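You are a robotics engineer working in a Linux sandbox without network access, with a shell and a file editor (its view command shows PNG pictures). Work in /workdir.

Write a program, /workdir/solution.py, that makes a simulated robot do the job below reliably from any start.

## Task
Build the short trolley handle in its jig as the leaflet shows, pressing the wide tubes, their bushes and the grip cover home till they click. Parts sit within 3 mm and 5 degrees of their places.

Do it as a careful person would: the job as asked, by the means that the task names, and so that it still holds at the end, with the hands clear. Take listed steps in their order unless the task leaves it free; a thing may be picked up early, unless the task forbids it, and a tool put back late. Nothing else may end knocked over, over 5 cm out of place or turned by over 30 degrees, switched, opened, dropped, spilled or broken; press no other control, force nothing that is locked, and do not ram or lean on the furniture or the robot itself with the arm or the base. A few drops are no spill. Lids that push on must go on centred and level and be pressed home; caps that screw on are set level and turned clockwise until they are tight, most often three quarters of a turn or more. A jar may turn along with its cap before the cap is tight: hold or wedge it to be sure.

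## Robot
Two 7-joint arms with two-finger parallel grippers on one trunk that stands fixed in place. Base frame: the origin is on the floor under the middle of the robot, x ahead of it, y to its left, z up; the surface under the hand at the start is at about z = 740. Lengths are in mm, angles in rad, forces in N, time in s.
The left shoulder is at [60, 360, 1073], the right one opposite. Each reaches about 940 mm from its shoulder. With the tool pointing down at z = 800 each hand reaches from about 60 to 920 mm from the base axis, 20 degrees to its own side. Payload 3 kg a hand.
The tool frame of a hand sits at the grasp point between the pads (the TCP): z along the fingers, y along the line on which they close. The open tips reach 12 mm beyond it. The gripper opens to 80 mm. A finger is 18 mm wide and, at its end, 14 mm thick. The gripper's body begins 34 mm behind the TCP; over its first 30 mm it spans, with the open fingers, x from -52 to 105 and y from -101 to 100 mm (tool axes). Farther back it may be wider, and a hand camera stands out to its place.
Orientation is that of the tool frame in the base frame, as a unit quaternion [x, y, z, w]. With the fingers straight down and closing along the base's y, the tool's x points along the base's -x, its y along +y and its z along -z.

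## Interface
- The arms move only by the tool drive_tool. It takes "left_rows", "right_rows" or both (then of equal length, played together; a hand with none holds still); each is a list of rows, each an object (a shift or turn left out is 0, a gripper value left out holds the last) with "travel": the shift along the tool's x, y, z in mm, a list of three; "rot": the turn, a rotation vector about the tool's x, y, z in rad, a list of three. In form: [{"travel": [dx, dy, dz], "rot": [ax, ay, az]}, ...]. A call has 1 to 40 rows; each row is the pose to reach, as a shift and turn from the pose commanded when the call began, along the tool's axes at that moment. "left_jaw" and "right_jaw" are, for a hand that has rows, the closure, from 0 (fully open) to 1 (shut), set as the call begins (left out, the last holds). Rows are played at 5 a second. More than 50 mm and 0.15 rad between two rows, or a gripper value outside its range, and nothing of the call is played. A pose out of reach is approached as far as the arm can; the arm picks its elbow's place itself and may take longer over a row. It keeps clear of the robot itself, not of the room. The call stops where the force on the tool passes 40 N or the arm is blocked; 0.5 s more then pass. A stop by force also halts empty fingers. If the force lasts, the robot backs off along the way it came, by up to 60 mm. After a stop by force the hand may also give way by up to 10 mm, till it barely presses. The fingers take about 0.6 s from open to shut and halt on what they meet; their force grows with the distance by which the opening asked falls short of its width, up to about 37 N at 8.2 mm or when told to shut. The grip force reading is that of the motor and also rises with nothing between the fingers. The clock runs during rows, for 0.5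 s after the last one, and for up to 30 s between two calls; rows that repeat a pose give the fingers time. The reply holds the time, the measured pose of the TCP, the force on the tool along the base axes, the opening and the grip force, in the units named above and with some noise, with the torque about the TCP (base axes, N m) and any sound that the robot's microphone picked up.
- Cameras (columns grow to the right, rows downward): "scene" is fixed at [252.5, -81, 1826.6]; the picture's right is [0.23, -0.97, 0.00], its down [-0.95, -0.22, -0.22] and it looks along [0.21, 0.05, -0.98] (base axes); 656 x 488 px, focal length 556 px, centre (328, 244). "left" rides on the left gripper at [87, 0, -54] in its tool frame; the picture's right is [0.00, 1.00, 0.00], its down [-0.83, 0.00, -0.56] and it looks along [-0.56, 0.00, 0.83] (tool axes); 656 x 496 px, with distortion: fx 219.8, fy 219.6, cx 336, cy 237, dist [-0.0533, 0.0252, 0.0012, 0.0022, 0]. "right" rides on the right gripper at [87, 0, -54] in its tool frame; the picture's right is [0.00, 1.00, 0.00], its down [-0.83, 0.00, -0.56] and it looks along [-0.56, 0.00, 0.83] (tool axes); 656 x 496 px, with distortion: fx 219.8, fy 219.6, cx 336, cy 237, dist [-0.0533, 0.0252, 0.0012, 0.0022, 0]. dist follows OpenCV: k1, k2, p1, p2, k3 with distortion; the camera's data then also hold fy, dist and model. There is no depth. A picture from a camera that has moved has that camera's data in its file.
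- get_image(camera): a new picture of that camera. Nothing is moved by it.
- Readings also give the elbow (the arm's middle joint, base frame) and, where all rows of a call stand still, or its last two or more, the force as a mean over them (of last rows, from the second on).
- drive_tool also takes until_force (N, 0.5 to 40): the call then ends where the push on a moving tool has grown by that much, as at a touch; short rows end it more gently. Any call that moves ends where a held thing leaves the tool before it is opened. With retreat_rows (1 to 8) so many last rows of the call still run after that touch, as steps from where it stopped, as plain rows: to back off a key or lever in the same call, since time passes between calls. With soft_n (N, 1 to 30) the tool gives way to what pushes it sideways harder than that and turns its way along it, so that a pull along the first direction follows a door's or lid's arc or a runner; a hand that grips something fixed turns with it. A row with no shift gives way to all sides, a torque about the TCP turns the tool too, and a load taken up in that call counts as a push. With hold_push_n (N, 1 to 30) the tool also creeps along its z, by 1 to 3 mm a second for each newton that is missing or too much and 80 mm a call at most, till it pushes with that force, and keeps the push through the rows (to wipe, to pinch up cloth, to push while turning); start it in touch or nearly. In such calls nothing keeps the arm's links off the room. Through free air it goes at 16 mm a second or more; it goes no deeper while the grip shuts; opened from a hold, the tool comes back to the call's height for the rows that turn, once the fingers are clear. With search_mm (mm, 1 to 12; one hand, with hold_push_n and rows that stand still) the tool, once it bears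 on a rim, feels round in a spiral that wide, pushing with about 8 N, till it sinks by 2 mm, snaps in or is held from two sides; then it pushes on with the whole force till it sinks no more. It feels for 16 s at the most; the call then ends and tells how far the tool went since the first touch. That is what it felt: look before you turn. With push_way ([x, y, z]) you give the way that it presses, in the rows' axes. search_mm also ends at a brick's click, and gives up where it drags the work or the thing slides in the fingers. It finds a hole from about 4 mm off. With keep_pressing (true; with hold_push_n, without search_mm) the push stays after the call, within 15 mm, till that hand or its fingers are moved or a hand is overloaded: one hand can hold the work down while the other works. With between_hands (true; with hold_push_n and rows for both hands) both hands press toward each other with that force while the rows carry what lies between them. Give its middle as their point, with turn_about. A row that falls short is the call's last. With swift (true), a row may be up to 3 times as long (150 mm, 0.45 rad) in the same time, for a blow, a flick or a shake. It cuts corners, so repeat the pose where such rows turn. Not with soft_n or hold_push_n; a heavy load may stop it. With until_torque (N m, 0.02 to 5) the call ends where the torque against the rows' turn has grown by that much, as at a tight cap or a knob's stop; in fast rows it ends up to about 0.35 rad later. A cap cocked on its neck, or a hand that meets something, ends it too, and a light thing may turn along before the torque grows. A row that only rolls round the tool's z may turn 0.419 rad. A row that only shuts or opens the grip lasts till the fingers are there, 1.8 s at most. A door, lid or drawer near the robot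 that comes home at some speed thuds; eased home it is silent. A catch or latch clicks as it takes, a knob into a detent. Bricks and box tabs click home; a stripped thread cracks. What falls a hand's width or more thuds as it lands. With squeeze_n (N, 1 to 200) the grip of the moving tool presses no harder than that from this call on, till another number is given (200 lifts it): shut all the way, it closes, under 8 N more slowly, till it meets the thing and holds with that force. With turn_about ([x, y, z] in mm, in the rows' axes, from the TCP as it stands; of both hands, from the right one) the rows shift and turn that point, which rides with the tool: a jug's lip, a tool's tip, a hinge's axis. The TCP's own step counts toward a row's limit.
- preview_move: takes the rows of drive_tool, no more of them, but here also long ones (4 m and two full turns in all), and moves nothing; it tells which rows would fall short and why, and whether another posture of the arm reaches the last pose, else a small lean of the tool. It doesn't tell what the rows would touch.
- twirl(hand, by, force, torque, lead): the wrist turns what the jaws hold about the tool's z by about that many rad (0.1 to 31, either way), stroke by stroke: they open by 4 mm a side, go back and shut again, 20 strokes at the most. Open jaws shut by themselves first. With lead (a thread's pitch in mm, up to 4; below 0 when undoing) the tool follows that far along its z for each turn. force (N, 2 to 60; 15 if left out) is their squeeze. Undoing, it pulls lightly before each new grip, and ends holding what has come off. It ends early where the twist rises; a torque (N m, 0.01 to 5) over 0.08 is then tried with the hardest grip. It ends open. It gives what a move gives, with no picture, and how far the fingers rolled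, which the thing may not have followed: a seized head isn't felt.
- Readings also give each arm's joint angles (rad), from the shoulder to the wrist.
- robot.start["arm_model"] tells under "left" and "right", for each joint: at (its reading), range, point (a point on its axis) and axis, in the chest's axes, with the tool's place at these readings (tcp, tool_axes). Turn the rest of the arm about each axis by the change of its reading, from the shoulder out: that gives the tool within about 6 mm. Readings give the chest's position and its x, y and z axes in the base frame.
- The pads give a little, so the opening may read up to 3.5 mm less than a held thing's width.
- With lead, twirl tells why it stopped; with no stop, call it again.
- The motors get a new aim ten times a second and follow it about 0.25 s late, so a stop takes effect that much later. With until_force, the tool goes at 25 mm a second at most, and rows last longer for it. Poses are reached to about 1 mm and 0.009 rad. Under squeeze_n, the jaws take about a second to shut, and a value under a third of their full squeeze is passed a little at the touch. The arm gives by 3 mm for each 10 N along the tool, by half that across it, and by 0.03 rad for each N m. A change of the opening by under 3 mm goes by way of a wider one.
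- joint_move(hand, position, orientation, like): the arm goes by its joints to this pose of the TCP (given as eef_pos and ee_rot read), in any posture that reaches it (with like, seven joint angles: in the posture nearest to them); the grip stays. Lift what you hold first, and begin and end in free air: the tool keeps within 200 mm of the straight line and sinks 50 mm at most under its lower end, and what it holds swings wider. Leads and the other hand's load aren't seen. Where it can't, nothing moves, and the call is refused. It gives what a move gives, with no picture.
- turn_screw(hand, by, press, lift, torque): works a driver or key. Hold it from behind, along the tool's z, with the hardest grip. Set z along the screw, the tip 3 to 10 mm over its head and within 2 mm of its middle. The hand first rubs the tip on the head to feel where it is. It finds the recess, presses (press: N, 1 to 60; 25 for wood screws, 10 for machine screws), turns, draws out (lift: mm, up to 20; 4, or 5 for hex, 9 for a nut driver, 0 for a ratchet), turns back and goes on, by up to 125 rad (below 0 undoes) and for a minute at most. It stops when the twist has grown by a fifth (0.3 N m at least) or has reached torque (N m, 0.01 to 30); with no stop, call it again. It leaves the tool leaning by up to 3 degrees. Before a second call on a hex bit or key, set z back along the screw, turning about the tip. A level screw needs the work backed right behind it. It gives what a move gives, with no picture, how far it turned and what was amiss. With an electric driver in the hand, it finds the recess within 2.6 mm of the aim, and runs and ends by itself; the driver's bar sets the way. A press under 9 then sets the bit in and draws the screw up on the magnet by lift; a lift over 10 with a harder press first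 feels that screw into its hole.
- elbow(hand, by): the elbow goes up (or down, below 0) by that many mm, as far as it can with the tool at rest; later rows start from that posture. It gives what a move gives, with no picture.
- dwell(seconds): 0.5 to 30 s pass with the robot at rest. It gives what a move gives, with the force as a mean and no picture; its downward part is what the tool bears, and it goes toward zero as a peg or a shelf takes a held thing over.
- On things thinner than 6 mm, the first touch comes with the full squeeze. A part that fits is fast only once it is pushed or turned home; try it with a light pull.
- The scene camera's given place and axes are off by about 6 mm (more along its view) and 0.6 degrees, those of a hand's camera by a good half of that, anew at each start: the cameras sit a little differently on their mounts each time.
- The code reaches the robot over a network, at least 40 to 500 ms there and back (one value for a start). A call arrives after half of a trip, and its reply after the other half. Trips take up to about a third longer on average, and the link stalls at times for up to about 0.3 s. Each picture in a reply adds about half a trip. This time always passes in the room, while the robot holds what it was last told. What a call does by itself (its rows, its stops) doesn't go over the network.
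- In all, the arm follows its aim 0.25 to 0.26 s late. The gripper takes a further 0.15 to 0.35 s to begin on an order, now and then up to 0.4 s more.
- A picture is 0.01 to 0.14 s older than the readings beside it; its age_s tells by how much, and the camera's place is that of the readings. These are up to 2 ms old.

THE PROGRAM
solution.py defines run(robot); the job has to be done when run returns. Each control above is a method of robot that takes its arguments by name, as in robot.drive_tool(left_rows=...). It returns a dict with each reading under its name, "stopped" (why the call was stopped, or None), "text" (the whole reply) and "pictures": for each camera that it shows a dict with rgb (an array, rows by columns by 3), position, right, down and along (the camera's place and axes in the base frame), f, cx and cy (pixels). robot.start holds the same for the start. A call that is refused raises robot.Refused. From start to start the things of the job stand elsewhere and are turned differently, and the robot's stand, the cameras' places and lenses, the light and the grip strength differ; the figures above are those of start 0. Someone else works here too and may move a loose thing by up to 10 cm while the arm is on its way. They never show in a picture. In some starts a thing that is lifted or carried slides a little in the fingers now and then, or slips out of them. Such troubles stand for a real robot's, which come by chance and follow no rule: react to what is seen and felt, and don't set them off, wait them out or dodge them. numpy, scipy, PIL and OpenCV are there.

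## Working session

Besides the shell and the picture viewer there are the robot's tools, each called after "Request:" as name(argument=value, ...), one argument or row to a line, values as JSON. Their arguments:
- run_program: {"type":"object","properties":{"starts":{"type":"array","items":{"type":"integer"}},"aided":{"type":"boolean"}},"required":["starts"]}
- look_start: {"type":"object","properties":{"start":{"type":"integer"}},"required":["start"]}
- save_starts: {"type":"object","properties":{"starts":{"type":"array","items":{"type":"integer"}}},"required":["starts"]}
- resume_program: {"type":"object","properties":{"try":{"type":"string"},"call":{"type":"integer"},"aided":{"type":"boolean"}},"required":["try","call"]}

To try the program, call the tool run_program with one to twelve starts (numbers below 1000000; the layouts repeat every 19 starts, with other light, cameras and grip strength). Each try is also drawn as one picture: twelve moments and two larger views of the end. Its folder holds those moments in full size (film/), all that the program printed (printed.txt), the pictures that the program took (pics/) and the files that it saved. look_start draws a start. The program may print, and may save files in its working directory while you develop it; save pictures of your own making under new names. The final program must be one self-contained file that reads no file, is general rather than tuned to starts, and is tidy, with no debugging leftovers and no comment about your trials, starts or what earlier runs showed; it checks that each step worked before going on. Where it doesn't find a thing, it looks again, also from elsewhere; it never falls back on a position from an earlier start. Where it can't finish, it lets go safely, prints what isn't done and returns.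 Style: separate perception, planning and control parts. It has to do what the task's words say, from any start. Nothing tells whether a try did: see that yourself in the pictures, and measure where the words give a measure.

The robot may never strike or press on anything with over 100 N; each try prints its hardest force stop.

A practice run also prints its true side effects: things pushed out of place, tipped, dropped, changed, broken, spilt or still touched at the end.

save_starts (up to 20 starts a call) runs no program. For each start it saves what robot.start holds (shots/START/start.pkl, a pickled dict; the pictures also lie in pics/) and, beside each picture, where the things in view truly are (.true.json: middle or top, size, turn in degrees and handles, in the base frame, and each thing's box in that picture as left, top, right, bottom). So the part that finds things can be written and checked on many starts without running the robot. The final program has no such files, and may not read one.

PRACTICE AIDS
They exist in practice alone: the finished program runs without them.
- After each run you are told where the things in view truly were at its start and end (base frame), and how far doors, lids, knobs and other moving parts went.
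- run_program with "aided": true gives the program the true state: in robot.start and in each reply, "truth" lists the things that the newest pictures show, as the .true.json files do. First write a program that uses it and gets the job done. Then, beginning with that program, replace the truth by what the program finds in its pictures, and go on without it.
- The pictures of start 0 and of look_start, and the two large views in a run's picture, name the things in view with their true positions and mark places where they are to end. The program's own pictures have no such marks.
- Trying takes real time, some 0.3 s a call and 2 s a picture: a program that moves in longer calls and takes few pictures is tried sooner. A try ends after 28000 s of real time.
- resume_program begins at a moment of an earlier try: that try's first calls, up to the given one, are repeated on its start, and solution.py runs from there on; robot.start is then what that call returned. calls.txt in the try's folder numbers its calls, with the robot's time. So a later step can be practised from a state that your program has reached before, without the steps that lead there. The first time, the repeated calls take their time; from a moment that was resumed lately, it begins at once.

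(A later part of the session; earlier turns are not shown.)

```bash
cd /workdir && ls -la . src dev keep runs | head -150 && wc -l src/*.py dev/*.py
```

```text
.:
total 68
drwxr-xr-x  9 agent agent  4096 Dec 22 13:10 .
drwxr-xr-x 22 root  root   4096 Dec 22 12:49 ..
drwxr-xr-x  2 agent agent  4096 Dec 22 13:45 dev
drwxr-xr-x  9 agent agent  4096 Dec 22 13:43 keep
-rw-r--r--  1 agent agent   878 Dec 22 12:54 lay.py
drwxr-xr-x  2 agent agent  4096 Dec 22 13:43 pics
drwxr-xr-x 24 agent agent  4096 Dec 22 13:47 runs
drwxr-xr-x 21 agent agent  4096 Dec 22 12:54 shots
-rw-r--r--  1 agent agent 27353 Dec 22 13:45 solution.py
drwxr-xr-x  2 agent agent  4096 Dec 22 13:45 src
drwxr-xr-x  3 agent agent  4096 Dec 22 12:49 start0

dev:
total 108
drwxr-xr-x 2 agent agent 4096 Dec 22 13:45 .
drwxr-xr-x 9 agent agent 4096 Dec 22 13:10 ..
-rw-r--r-- 1 agent agent 2145 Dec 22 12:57 base.py
-rw-r--r-- 1 agent agent 1082 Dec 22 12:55 cam.py
-rw-r--r-- 1 agent agent 2126 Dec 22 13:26 ctl.py
-rw-r--r-- 1 agent agent 8139 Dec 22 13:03 dims.py
-rw-r--r-- 1 agent agent  560 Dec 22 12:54 e1.py
-rw-r--r-- 1 agent agent 3237 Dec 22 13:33 e10.py
-rw-r--r-- 1 agent agent 1906 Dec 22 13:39 e11.py
-rw-r--r-- 1 agent agent  715 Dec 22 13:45 e12.py
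-rw-r--r-- 1 agent agent  622 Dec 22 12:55 e2.py
-rw-r--r-- 1 agent agent 1948 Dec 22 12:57 e3.py
-rw-r--r-- 1 agent agent 1656 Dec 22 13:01 e4.py
-rw-r--r-- 1 agent agent 2395 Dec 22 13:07 e5.py
-rw-r--r-- 1 agent agent 2871 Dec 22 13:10 e6.py
-rw-r--r-- 1 agent agent 2430 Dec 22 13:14 e7.py
-rw-r--r-- 1 agent agent 3820 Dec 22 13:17 e8.py
-rw-r--r-- 1 agent agent  801 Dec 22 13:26 e9.py
-rw-r--r-- 1 agent agent 1183 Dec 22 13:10 laymap.py
-rw-r--r-- 1 agent agent 1679 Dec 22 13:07 lib.py
-rw-r--r-- 1 agent agent 1061 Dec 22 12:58 mont.py
-rw-r--r-- 1 agent agent 1028 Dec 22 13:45 rec.py
-rw-r--r-- 1 agent agent 1180 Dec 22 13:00 t1.py
-rw-r--r-- 1 agent agent  667 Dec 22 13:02 t2.py
-rw-r--r-- 1 agent agent 1242 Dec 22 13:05 t3.py
-rw-r--r-- 1 agent agent 1539 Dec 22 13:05 t4.py

keep:
total 56
drwxr-xr-x 9 agent agent 4096 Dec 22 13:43 .
drwxr-xr-x 9 agent agent 4096 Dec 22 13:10 ..
-rw-r--r-- 1 agent agent 5105 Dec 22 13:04 fit1.pkl
-rw-r--r-- 1 agent agent 5169 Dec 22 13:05 fit2.pkl
drwxr-xr-x 2 agent agent 4096 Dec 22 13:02 geo
-rw-r--r-- 1 agent agent  457 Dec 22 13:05 mount3.pkl
drwxr-xr-x 2 agent agent 4096 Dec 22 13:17 r10
drwxr-xr-x 2 agent agent 4096 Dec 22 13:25 r11
drwxr-xr-x 2 agent agent 4096 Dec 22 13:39 r13
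drwxr-xr-x 2 agent agent 4096 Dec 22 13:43 r14
drwxr-xr-x 2 agent agent 4096 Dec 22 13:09 r8
drwxr-xr-x 2 agent agent 4096 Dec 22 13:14 r9

runs:
total 96
drwxr-xr-x 24 agent agent 4096 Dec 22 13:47 .
drwxr-xr-x  9 agent agent 4096 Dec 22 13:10 ..
drwxr-xr-x  3 agent agent 4096 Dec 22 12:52 002_start1
drwxr-xr-x  4 agent agent 4096 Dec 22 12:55 004_start0
drwxr-xr-x  4 agent agent 4096 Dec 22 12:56 005_start0
drwxr-xr-x  4 agent agent 4096 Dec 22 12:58 006_start3
drwxr-xr-x  4 agent agent 4096 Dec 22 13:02 007_start3
drwxr-xr-x  4 agent agent 4096 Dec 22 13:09 008_start3
drwxr-xr-x  4 agent agent 4096 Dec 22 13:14 009_start3
drwxr-xr-x  4 agent agent 4096 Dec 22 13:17 010_start3
drwxr-xr-x  4 agent agent 4096 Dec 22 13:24 011_start0
drwxr-xr-x  3 agent agent 4096 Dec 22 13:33 012_start0
drwxr-xr-x  4 agent agent 4096 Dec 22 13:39 013_start0
drwxr-xr-x  4 agent agent 4096 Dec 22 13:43 014_start0
drwxr-xr-x  4 agent agent 4096 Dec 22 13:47 015_start0
drwxr-xr-x  4 agent agent 4096 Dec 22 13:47 015_start1
drwxr-xr-x  4 agent agent 4096 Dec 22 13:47 015_start2
drwxr-xr-x  4 agent agent 4096 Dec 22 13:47 015_start3
drwxr-xr-x  4 agent agent 4096 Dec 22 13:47 015_start4
drwxr-xr-x  4 agent agent 4096 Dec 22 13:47 015_start5
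drwxr-xr-x  4 agent agent 4096 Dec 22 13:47 015_start6
drwxr-xr-x  4 agent agent 4096 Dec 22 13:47 015_start7
drwxr-xr-x  4 agent agent 4096 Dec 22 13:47 015_start8
drwxr-xr-x  4 agent agent 4096 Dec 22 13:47 015_start9

src:
total 44
drwxr-xr-x 2 agent agent 4096 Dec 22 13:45 .
drwxr-xr-x 9 agent agent 4096 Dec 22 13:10 ..
-rw-r--r-- 1 agent agent  391 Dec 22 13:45 00_head.py
-rw-r--r-- 1 agent agent 6174 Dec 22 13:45 10_geometry.py
-rw-r--r-- 1 agent agent 3649 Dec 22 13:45 20_parts.py
-rw-r--r-- 1 agent agent 7365 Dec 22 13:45 30_view.py
-rw-r--r-- 1 agent agent 4933 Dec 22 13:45 40_arm.py
-rw-r--r-- 1 agent agent 3098 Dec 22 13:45 60_control.py
   17 src/00_head.py
  149 src/10_geometry.py
   67 src/20_parts.py
  141 src/30_view.py
   93 src/40_arm.py
   74 src/60_control.py
   48 dev/base.py
   19 dev/cam.py
   30 dev/ctl.py
  113 dev/dims.py
   12 dev/e1.py
   50 dev/e10.py
   28 dev/e11.py
   11 dev/e12.py
   14 dev/e2.py
   46 dev/e3.py
   25 dev/e4.py
   41 dev/e5.py
   40 dev/e6.py
   37 dev/e7.py
   49 dev/e8.py
   13 dev/e9.py
   18 dev/laymap.py
   29 dev/lib.py
   14 dev/mont.py
   26 dev/rec.py
   18 dev/t1.py
   12 dev/t2.py
   18 dev/t3.py
   27 dev/t4.py
 1279 total
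```

```bash
cd /workdir && cat src/00_head.py src/10_geometry.py src/20_parts.py
```

```text
import itertools
from dataclasses import dataclass, field
from functools import cached_property, lru_cache

import cv2
import numpy as np
from scipy import ndimage
from scipy.spatial import ConvexHull, cKDTree
from scipy.spatial.transform import Rotation

PIXEL_ORIGIN = -0.5
LAST_FREE_ROW = 420
FULL_OPENING = 80.0
AIM_FILTER = 0.3
ROW_TURN = 0.12
JOINT_MARGIN = 0.08
STRAIGHT_ELBOW = 0.56


# ======================================================================
# Geometry: poses are 4 x 4 matrices, lengths mm, angles rad
# ======================================================================

X, Y, Z = np.eye(3)
DEG = np.pi / 180


def pose(rotation=np.eye(3), position=(0, 0, 0)):
    T = np.eye(4)
    T[:3, :3] = rotation
    T[:3, 3] = position
    return T


def shift(x=0.0, y=0.0, z=0.0):
    return pose(position=(x, y, z))


def turn(rotvec):
    return pose(cv2.Rodrigues(np.array(rotvec, float))[0])


def twist(v):
    """The pose made of the shift v[:3] and the rotation vector v[3:]."""
    T = turn(v[3:6])
    T[:3, 3] = v[:3]
    return T


def untwist(T):
    return np.r_[T[:3, 3], Rotation.from_matrix(T[:3, :3]).as_rotvec()]


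def inverse(T):
    return pose(T[:3, :3].T, -T[:3, :3].T @ T[:3, 3])


def carry(T, points):
    return np.asarray(points, float) @ T[:3, :3].T + T[:3, 3]


def length(v):
    return np.linalg.norm(v, axis=-1)


def angle_between(A, B):
    return np.arccos(np.clip((np.sum(A[:3, :3] * B[:3, :3]) - 1) / 2, -1, 1))


def wrap(angle):
    return (angle + np.pi) % (2 * np.pi) - np.pi


def at_height(T, z):
    return shift(z=z - T[2, 3]) @ T


class Block:
    """An upright prism with rounded corners, less the prisms in `holes`."""

    SIDES = np.array([X, Y, (X + Y) / 2 ** 0.5, (X - Y) / 2 ** 0.5, Z])

    def __init__(self, size, span, radius=0.0, at=(0, 0), holes=(), colour=None, rims=(0, 1)):
        self.half = np.array([size[0], size[1], span[1] - span[0]]) / 2
        self.centre = np.array([at[0], at[1], (span[0] + span[1]) / 2])
        self.span, self.radius, self.holes, self.colour, self.rims = span, radius, holes, colour, rims
        corner = (self.half[0] + self.half[1] - 2 * radius) / 2 ** 0.5 + radius
        self.extent = np.array([self.half[0], self.half[1], corner, corner, self.half[2]])

    def crossing(self, eye, rays, grow):
        """Where the rays from the eye enter and leave the prism, in ray lengths."""
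        offset = self.SIDES @ (self.centre - eye)
        slope = 1 / (self.SIDES @ rays.T + 1e-12)
        middle, reach = offset[:, None] * slope, (self.extent + grow)[:, None] * np.abs(slope)
        return (middle - reach).max(0), (middle + reach).min(0)

    def outline(self, z, step):
        """Points round the prism at height z, and the step from each to the next."""
        core, points = self.half[:2] - self.radius, []
        corners = core * np.array([[1, 1], [-1, 1], [-1, -1], [1, -1], [1, 1]])
        for k in range(4):
            out = np.array([-np.sin(k * np.pi / 2), np.cos(k * np.pi / 2)])
            n = int(self.radius * np.pi / 2 / step + 0.53)
            for a in (k + (np.arange(n) + 0.5) / max(n, 1)) * np.pi / 2:
                way = np.array([np.cos(a), np.sin(a)]) * self.radius
                points.append([*(corners[k] + way), z, -way[1] * np.pi / 2 / n, way[0] * np.pi / 2 / n, 0])
            side = corners[k + 1] - corners[k]
            n = min(int(length(side) / step + 0.53), 60)
            for t in (np.arange(n) + 0.5) / max(n, 1):
                points.append([*(corners[k] + t * side + out * self.radius), z, *(side / n), 0])
        return np.reshape(points, (-1, 6)) + [*self.centre[:2], 0, 0, 0, 0]

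    def flanks(self, eye, step):
        """Points on the two upright lines that bound the prism as the eye sees it."""
        way = eye[:2] - self.centre[:2]
        if np.all(np.abs(way) < self.half[:2] + 1):
            return np.zeros((0, 6))
        corners = (self.half[:2] - self.radius) * np.array([[1, 1], [-1, 1], [-1, -1], [1, -1]])
        rays = corners - way
        ahead = np.arctan2(-way[1], -way[0])
        bearings = wrap(np.arctan2(rays[:, 1], rays[:, 0]) - ahead)
        n = max(int(2 * self.half[2] / step + 0.53), 1)
        points = []
        for sign in (1, -1):
            grazing = bearings + sign * np.arcsin(np.minimum(self.radius / length(rays), 1))
            k = np.argmax(sign * grazing)
            a = ahead + grazing[k]
            spot = self.centre[:2] + corners[k] + sign * self.radius * np.array([-np.sin(a), np.cos(a)])
            rise = 2 * self.half[2] / n
            points += [[*spot, self.span[0] + (i + 0.5) * rise, 0, 0, rise] for i in range(n)]
        return np.array(points)


class Shape:
    """A rigid thing made of blocks. Its frame lies in the middle of its underside."""

    STEP = 1.5

    def __init__(self, name, colour, blocks, reversible=False):
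        self.name, self.colour, self.blocks = name, colour, blocks
        self.low = np.min([b.centre - b.half for b in blocks], 0)
        self.high = np.max([b.centre + b.half for b in blocks], 0)
        self.size, self.centre = self.high - self.low, (self.high + self.low) / 2
        self.corners = np.array(list(itertools.product(*zip(self.low, self.high))))
        self.rims = [b.outline(b.span[k], self.STEP)
                     for solid in blocks for b in (solid, *solid.holes) for k in b.rims]

    def edges(self, eye):
        """Edge points, their steps and their curve numbers for an eye in the shape's frame."""
        curves = self.rims + [b.flanks(eye, self.STEP) for b in self.blocks]
        data = np.vstack(curves)
        return data[:, :3], data[:, 3:], np.repeat(np.arange(len(curves)), [len(c) for c in curves])

    def cast(self, eye, rays, grow=0.0):
        """How far each ray goes till it hits the shape (inf: it misses), and which block it hits."""
        depth, which = np.full(len(rays), np.inf), np.zeros(len(rays), int)
        for k, block in enumerate(self.blocks):
            enter, leave = block.crossing(eye, rays, grow * (1 + block.radius / 4))
            near = np.flatnonzero((enter < leave) & (leave > 0))
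            enter, leave = enter[near], leave[near]
            gaps = [hole.crossing(eye, rays[near], abs(grow) + 0.01) for hole in block.holes]
            for start, end in gaps + gaps[-2::-1]:
                enter = np.where((start <= enter) & (enter < end), end, enter)
            hit = (enter < leave) & (enter < depth[near])
            depth[near[hit]], which[near[hit]] = enter[hit], k
        return depth, which


# ======================================================================
# The kit: its parts, and the leaflet's steps
# ======================================================================

TABLE = 740.0
BOTH = (1, -1)
LEGS = (70, -70)


def funnel(mouth, bore, span, at=(0, 0)):
    """A bore whose upper end is chamfered."""
    low, high = span
    return [Block(mouth, (high - 1.6, high), 1, at, rims=(1,)), Block(bore, (low, high - 1.6), 0, at)]


def cylinder(diameter, span, at=(0, 0), **options):
    return Block((diameter, diameter), span, diameter / 2, at, **options)


JIG = Shape("jig", "green", [
    Block((249.6, 83.7), (0, 9.4), 3),
    Block((198, 49.3), (9.4, 14.3), 3, holes=[Block((191.3, 41), (9.4, 14.3))], colour="any"),
    *(cylinder(10.5, (9.4, 10.4), (116 * i, 33 * j), colour="any", rims=(0,)) for i in BOTH for j in BOTH),
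    *(cylinder(9, (9.4, 14.4), (116 * i, 33 * j), colour="any", rims=()) for i in BOTH for j in BOTH)])
FOOT = Shape("foot bracket", "black", [
    Block((189.6, 39.7), (0, 15.4), 3),
    *(Block((36.2, 28.1), (15.4, 33.6), 3, (x, 0), funnel((31.7, 23.8), (28.6, 20.6), (15.8, 33.6), (x, 0)))
      for x in LEGS)])
WIDE_TUBE = Shape("wide tube", "black", [
    Block((27.7, 19.8), (0, 80), 2.5, holes=[Block((24.2, 16.2), (0, 80), 1)])], reversible=True)
BUSH = Shape("guide bush", "white", [
    Block((36, 27.9), (0, 9.7), 3, holes=[Block((30, 22), (0, 8), 1), Block((22.7, 14.5), (8, 9.7), rims=())]),
    Block((29.8, 21.9), (9.7, 21.8), 3, holes=funnel((26.1, 17.7), (22.7, 14.5), (8, 21.8)))])
NARROW_TUBE = Shape("narrow tube", "steel", [
    Block((22, 13.9), (0, 119.8), 2.5, holes=[Block((18.5, 10.3), (40, 119.8), 1, rims=(1,))])])
BEZEL = Shape("top bezel", "grey", [
    Block((191.7, 39.5), (0, 11.9), 6,
          holes=[hole for x in LEGS for hole in funnel((34.2, 26), (31, 23.1), (0, 11.9), (x, 0))])])
SHELL = Shape("grip shell", "black", [
    Block((175.9, 33.8), (12.2, 29.7), 6, holes=[
        Block((170.2, 28), (15.9, 29.7)),
        *(hole for x in LEGS for hole in funnel((10.1, 10.1), (7, 7), (12.2, 15.9), (x, 0)))]),
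    *(Block((30.5, 22.7), (0, 12.2), 3, (x, 0), [Block((25.5, 17.5), (0, 12.2), 1, (x, 0), rims=(0,))])
      for x in LEGS),
    *(cylinder(7, (15.9, 27), (30 * i, 0)) for i in BOTH),
    *(Block((3.8, 6.3), (15.9, 43.8), 0, (52.1 * i, 10.6 * j)) for i in BOTH for j in BOTH),
    *(Block((6, 11.6), (15.9, 43.8), 0, (81.9 * i, 0)) for i in BOTH)])
SPRING = Shape("return spring", "coil", [cylinder(12, (0, 22))], reversible=True)
ROD = Shape("push rod", "brass", [cylinder(5.9, (0, 104.6))], reversible=True)
BAR = Shape("button bar", "white", [
    Block((155.6, 13.9), (0, 5.7), 1), Block((35.6, 13.6), (5.7, 19), 3, colour="red")])
COVER = Shape("grip cover", "grey", [
    Block((175.7, 34.1), (0, 18.4), 6, holes=[Block((37.8, 15.4), (15.7, 18.4)), Block((170.6, 28.6), (0, 15.7))])])
TUBE_STAND = Shape("tube stand", "beige", [
    Block((183.5, 115.6), (0, 7.2), 3),
    *(block for y in (30, -30) for block in (
        Block((36, 28.1), (7.2, 21.6), 3, (-62, y), [Block((30, 22), (7.2, 21.6), 0, (-62, y))]),
        Block((30, 22.3), (7.2, 25.6), 3, (4, y), [Block((24, 16), (7.2, 25.6), 0, (4, y))]),
        cylinder(15.7, (7.2, 29.5), (64, y), holes=[cylinder(8, (7.2, 29.5), (64, y))])))])
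SPRING_STAND = Shape("spring stand", "beige", [
    Block((79.9, 35.7), (0, 5.3), 3), *(cylinder(6, (5.3, 16), (22 * i, 0)) for i in BOTH)])
LEAFLET = Shape("leaflet", "print", [Block((420, 320), (0, 2))])

LEAFLET_LEAN = 56 * DEG
STAND_SLOTS = [(shape, shift(x, y, 8)) for shape, x in ((NARROW_TUBE, 4), (ROD, 64)) for y in (30, -30)]
```

```bash
cd /workdir && cat src/30_view.py src/40_arm.py src/60_control.py
```

```text
def camera_pose(picture):
    axes = np.transpose([picture["right"], picture["down"], picture["along"]])
    return pose(Rotation.from_matrix(axes).as_matrix(), picture["position"])


class View:
    """A picture of a hand's camera, with the lens and the robot's state at that time."""

    def __init__(self, picture, hand):
        self.rgb = np.asarray(picture["rgb"], np.float32)
        self.hand, self.tool, self.opening = hand, hand.tool, hand.opening
        self.other_joints = hand.other.joints
        self.focal = np.array([picture["f"], picture.get("fy", picture["f"])])
        self.middle = np.array([picture["cx"], picture["cy"]]) + PIXEL_ORIGIN
        self.dist = np.array(picture.get("dist", np.zeros(5)), float)

    @property
    def camera(self):
        return self.tool @ self.hand.mount

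    def pixels(self, points):
        """Pixels of points given in the camera's frame; far outside for those behind it."""
        depth = np.maximum(points[:, 2], 1e-3)
        x, y = np.clip(points[:, 0] / depth, -3, 3), np.clip(points[:, 1] / depth, -3, 3)
        k1, k2, p1, p2, k3 = self.dist
        r2 = x * x + y * y
        radial = 1 + r2 * (k1 + r2 * (k2 + r2 * k3))
        return np.stack([x * radial + 2 * p1 * x * y + p2 * (r2 + 2 * x * x),
                         y * radial + 2 * p2 * x * y + p1 * (r2 + 2 * y * y)], 1) * self.focal + self.middle

    def project(self, points):
        return self.pixels(carry(inverse(self.camera), points))

    def rays(self, pixels):
        """Rays through the pixels, in the camera's frame."""
        lens = np.array([[self.focal[0], 0, self.middle[0]], [0, self.focal[1], self.middle[1]], [0, 0, 1]])
        flat = cv2.undistortPointsIter(np.array(pixels, float).reshape(-1, 1, 2), lens, self.dist,
                                       None, None, (cv2.TERM_CRITERIA_COUNT, 12, 0)).reshape(-1, 2)
        return np.c_[flat, np.ones(len(flat))]

    def inside(self, pixels, margin=3):
        limit = np.array([self.rgb.shape[1], min(self.rgb.shape[0], LAST_FREE_ROW)]) - 1 - margin
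        return np.all((pixels > margin) & (pixels < limit), -1)


def sample(image, pixels):
    grid = pixels.astype(np.float32).reshape(-1, pixels.shape[-2], 2)
    values = cv2.remap(image, grid, None, cv2.INTER_LINEAR, borderMode=cv2.BORDER_REPLICATE)
    return values.reshape(pixels.shape[:-1] + image.shape[2:])


def unhidden(points, bodies):
    """Which points (camera frame) none of the bodies (shape, pose in the camera frame) hides."""
    free = np.ones(len(points), bool)
    for shape, T in bodies:
        centre = carry(T, shape.centre)
        along = np.clip(points @ centre / np.sum(points ** 2, 1), 0, 1)
        near = np.flatnonzero(free & (length(points * along[:, None] - centre) < length(shape.size) / 2 + 1))
        if len(near):
            depth, _ = shape.cast(inverse(T)[:3, 3], points[near] @ T[:3, :3], -0.2)
            free[near] = depth > 1
    return free


class Edges:
    """The edges of a shape that a view shows, and where its picture has them."""

    def __init__(self, view, shape, T, screens):
        self.view = view
        points, steps, curves = shape.edges(inverse(T)[:3, 3])
        keep = np.flatnonzero(view.inside(view.pixels(carry(T, points))))
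        keep = keep[unhidden(carry(T, points[keep]), [(shape, T), *screens])]
        self.points, curves = points[keep], curves[keep]
        pixels = view.pixels(carry(T, self.points))
        along = view.pixels(carry(T, self.points + steps[keep])) - pixels
        spacing = length(along) + 1e-9
        self.along = along / spacing[:, None]
        self.across = self.along[:, ::-1] * [1, -1]
        self.share = np.minimum(spacing / 3, 1)
        self.room = np.full(len(keep), 20.0)
        if len(keep):
            a, b = cKDTree(pixels).query_pairs(7, output_type="ndarray").T
            twins = (curves[a] != curves[b]) & (np.abs(np.sum(self.along[a] * self.along[b], 1)) > 0.9)
            a, b = a[twins], b[twins]
            gap = np.abs(np.sum((pixels[a] - pixels[b]) * self.across[a], 1))
            np.minimum.at(self.room, np.r_[a, b], np.r_[gap, gap])

    def seek(self, T, reach):
        """Looks across each edge, `reach` pixels to either side, for the step in colour."""
        pixels = self.view.pixels(carry(T, self.points))
        offsets = np.arange(-np.ceil(reach) - 1.5, np.ceil(reach) + 1.6, 0.5)
        line = pixels[:, None] + offsets[:, None] * self.across[:, None]
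        profile = sum(sample(self.view.rgb, line + s * self.along[:, None]) for s in (-1.2, 0, 1.2)) / 3
        profile = ndimage.gaussian_filter1d(profile, 1.3, axis=1, order=1, mode="nearest")[:, 2:-2]
        slope, offsets = 2 * length(profile) / 3 ** 0.5, offsets[2:-2]
        peak = (slope[:, 1:-1] >= slope[:, :-2]) & (slope[:, 1:-1] > slope[:, 2:])
        merit = peak * np.sqrt(slope[:, 1:-1]) * np.exp(-(offsets[1:-1] / reach) ** 2)
        k, rows = merit.argmax(1) + 1, np.arange(len(pixels))
        before, top, after = slope[rows, k - 1], slope[rows, k], slope[rows, k + 1]
        offset = offsets[k] + np.clip(0.25 * (after - before) / (2 * top - before - after + 1e-9), -0.3, 0.3)
        self.found = pixels + offset[:, None] * self.across
        self.strength = np.clip((top - 1.5) / 8, 0, 1) * (merit.max(1) > 0)
        self.weight = self.share * self.strength * np.clip((self.room / 4) ** 2, 0.1, 1)

    def misses(self, T):
        return np.sum((self.view.pixels(carry(T, self.points)) - self.found) * self.across, 1)


def fit_edges(sights, spread, reaches=(8, 5, 3, 2, 1.5)):
    """Fits parameters so that the shapes' edges lie on those of the pictures.

    A sight is (view, shape, place, screens), where place(x) is the shape's pose in the camera's
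    frame. `spread` tells how far each parameter may be from 0. Gives the parameters, their
    standard errors and the part of the edges that the pictures confirm.
    """
    spread = np.array(spread, float)
    x, nudges = np.zeros(len(spread)), np.diag(spread * 1e-4)
    normal = np.diag(spread ** -2)
    for reach in reaches:
        seen = [(Edges(view, shape, place(x), screens), place) for view, shape, place, screens in sights]
        seen = [(edges, place) for edges, place in seen if len(edges.points)]
        if not seen:
            return x, spread, 0.0
        for _ in range(2):
            for edges, place in seen:
                edges.seek(place(x), reach)
            miss, *nudged = (np.concatenate([edges.misses(place(x + d)) for edges, place in seen])
                             for d in (0, *nudges))
            slopes = (np.array(nudged) - miss).T / np.diag(nudges)
            weight, step = np.concatenate([edges.weight for edges, _ in seen]), np.zeros(len(x))
            for _ in range(4):
                w = weight / (1 + ((miss + slopes @ step) / (0.35 * reach)) ** 2) ** 2
                normal = slopes.T @ (slopes * w[:, None]) + np.diag(spread ** -2)
                step = -np.linalg.solve(normal, slopes.T @ (w * miss) + x / spread ** 2)
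            x = x + step
    share = np.concatenate([edges.share for edges, _ in seen])
    strength = np.concatenate([edges.strength for edges, _ in seen])
    confirmed = (np.abs(miss + slopes @ step) < 1.0) & (strength > 0.1)
    return x, np.sqrt(np.diag(np.linalg.inv(normal))), share @ confirmed / (share.sum() + 3)


# ======================================================================
# Planning: the arms
# ======================================================================

DOWN = pose(np.diag([-1.0, 1, -1]))


def aimed(position, yaw, pitch=0.0):
    """A tool pose with the fingers down, or swung by `pitch` toward the heading `yaw`."""
    return shift(*position) @ turn(Z * yaw) @ turn(-Y * pitch) @ DOWN


def lean_of(tool):
    """The rotation vector that swings the fingers from straight down to where they point."""
    axis = np.cross(-Z, tool[..., :3, 2])
    return axis * (np.arctan2(length(axis), -tool[..., 2, 2]) / (length(axis) + 1e-12))[..., None]


class Arm:
    """The joints of one arm."""

    def __init__(self, start, side):
        model = start["arm_model"][side]
        chest = pose(np.transpose(start["chest axes"]), start["chest position"])
        axes = np.array(model["axis"]) @ chest[:3, :3].T
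        self.axes, self.pivots = axes / length(axes)[:, None], carry(chest, model["point"])
        self.rest, self.limits = np.array(model["at"]), np.transpose(model["range"])
        self.rest_tool = chest @ pose(np.transpose(model["tool_axes"]), model["tcp"])
        self.shoulder = self.pivots[0]
        self.outward = np.sign(self.shoulder[1])
        rest_yaw = np.arctan2(-self.rest_tool[1, 0], -self.rest_tool[0, 0])
        self.easy_yaw = wrap(rest_yaw - self.bearing(self.rest_tool)
                             + self.axes[6, 2] * (self.limits[:, 6].mean() - self.rest[6]))

    def bearing(self, tool):
        return np.arctan2(tool[..., 1, 3] - self.shoulder[1], tool[..., 0, 3] - self.shoulder[0])

    def wrist_turn(self, tool):
        """About how far the last joint is from the middle of its range."""
        heading = Rotation.from_rotvec(-lean_of(tool)).apply(-tool[..., :3, 0])
        return wrap(np.arctan2(heading[..., 1], heading[..., 0]) - self.bearing(tool) - self.easy_yaw)

    def links(self, postures):
        """How each link is displaced from the posture of the arm's model, for many postures."""
        moves = np.tile(np.eye(4), (len(postures), 7, 1, 1))
        turns = Rotation.from_rotvec(((postures - self.rest)[..., None] * self.axes).reshape(-1, 3))
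        moves[..., :3, :3] = turns.as_matrix().reshape(-1, 7, 3, 3)
        moves[..., :3, 3] = self.pivots - np.einsum("njab,jb->nja", moves[..., :3, :3], self.pivots)
        for k in range(1, 7):
            moves[:, k] = moves[:, k - 1] @ moves[:, k]
        return moves

    def postures(self, tools):
        """Joint angles, with the elbow up, for many tool poses, and which of these are in reach."""
        tools = np.asarray(tools)
        q = np.tile(self.rest, (len(tools), 1))
        q[:, 0] += self.axes[0, 2] * (self.bearing(tools) - self.bearing(self.rest_tool))
        q[:, 6] = self.limits[:, 6].mean() + self.axes[6, 2] * self.wrist_turn(tools)
        low, high = self.limits[0] + JOINT_MARGIN, self.limits[1] - JOINT_MARGIN
        low[3] = STRAIGHT_ELBOW
        for _ in range(24):
            q = np.clip(q, low, high)
            links = self.links(q)
            reached = links[:, 6] @ self.rest_tool
            axes = np.einsum("njab,jb->nja", links[..., :3, :3], self.axes)
            pivots = np.einsum("njab,jb->nja", links[..., :3, :3], self.pivots) + links[..., :3, 3]
            miss = np.c_[(tools - reached)[:, :3, 3] / 300,
                         Rotation.from_matrix(tools[:, :3, :3] @ reached[:, :3, :3].swapaxes(1, 2)).as_rotvec()]
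            slopes = np.concatenate([np.cross(axes, reached[:, None, :3, 3] - pivots) / 300, axes], 2)
            for _ in range(2):
                normal = slopes.swapaxes(1, 2) @ slopes + 2e-4 * np.eye(6)
                step = (slopes @ np.linalg.solve(normal, miss[..., None]))[..., 0]
                slopes = slopes * ~((q <= low) & (step < 0) | (q >= high) & (step > 0))[..., None]
            if np.abs(step).max() < 1e-3:
                break
            q = q + step * np.minimum(1, 0.35 / (np.abs(step).max(1, keepdims=True) + 1e-9))
        return q, length(miss) < 0.004

    def between(self, start, goal, shares):
        """Tool poses on the way from start to goal, turning the way that the wrist allows."""
        ends = [np.r_[T[:3, 3], lean_of(T), self.wrist_turn(T) + self.bearing(T) + self.easy_yaw]
                for T in (start, goal)]
        stages = ends[0] + np.outer(shares, ends[1] - ends[0])
        return np.array([twist(s) @ turn(Z * s[6]) @ DOWN for s in stages])

    def line(self, start, goal, stride):
        """Rows for a straight move, `stride` mm apart at the most."""
        coarse = self.between(start, goal, np.linspace(0, 1, 9))
        swing = 8 * max(angle_between(a, b) for a, b in zip(coarse, coarse[1:]))
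        count = int(max(length(goal[:3, 3] - start[:3, 3]) / stride, swing / ROW_TURN)) + 1
        return self.between(start, goal, np.arange(1, count + 1) / count)


# ======================================================================
# Control: one hand
# ======================================================================

class Trouble(Exception):
    """A step did not go as planned."""


class Slipped(Trouble):
    """The held part is gone."""


class Hand:
    """Drives one arm in the base frame and keeps its readings."""

    def __init__(self, robot, side):
        self.robot, self.side, self.arm = robot, side, Arm(robot.start, side)
        self.other = None
        self.load, self.grasp = None, None
        self.clicks = 0
        self.read(robot.start)
        self.aim = self.tool
        self.mount = inverse(self.tool) @ camera_pose(robot.start["pictures"][side])

    def read(self, reply):
        own = {key[len(self.side) + 1:]: value for key, value in reply.items() if key.startswith(self.side)}
        self.tool = pose(Rotation.from_quat(own["ee_rot"]).as_matrix(), own["eef_pos"])
        self.force = np.array(own.get("mean force", own["ft_force"]))
        self.opening, self.joints = own["grip_width"], np.array(own["joint angles"])

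    def rows(self, poses):
        steps = [untwist(inverse(self.aim) @ T) for T in poses]
        return {f"{self.side}_rows": [{"travel": s[:3].tolist(), "rot": s[3:].tolist()} for s in steps]}

    def drive(self, poses, opening=None, **options):
        """Plays the poses as one call. True if a touch ended it."""
        if opening is not None:
            options[f"{self.side}_jaw"] = float(np.clip(1 - opening / FULL_OPENING, 0, 1))
        reply = self.robot.drive_tool(**self.rows(poses), **options)
        self.read(reply)
        self.other.read(reply)
        self.clicks += "snap" in str(reply.get("heard")) or "click" in str(reply.get("heard"))
        stop = reply["stopped"] or ""
        short = [str(reply[key]) for key in reply if "out of reach" in key]
        self.aim = poses[-1]
        if stop or short:
            same = angle_between(self.aim, self.tool) < 0.7 * DEG
            self.aim = pose((self.aim if same else self.tool)[:3, :3], self.tool[:3, 3])
        elif length(self.force) < 3.5:
            self.aim = self.aim @ twist(AIM_FILTER * untwist(inverse(self.aim) @ self.tool))
        if "left the tool" in stop:
            raise Slipped(stop)
        if short or stop and "as much as was asked" not in stop:
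            raise Trouble(stop or short[0])
        return bool(stop)

    def follow(self, poses, **options):
        """Plays any number of poses. True if a touch ended the move."""
        poses = list(poses)
        while poses:
            count = next((k for k, T in enumerate(poses[:40]) if angle_between(self.aim, T) > 2.2), 40)
            if self.drive(poses[:count], **options):
                return True
            poses = poses[count:]
        return False

    def move(self, goal, stride=40.0, **options):
        return self.follow(self.arm.line(self.aim, goal, stride), **options)

    def look(self):
        picture = self.robot.get_image(camera=self.side)["pictures"][self.side]
        return View(picture, self)
```

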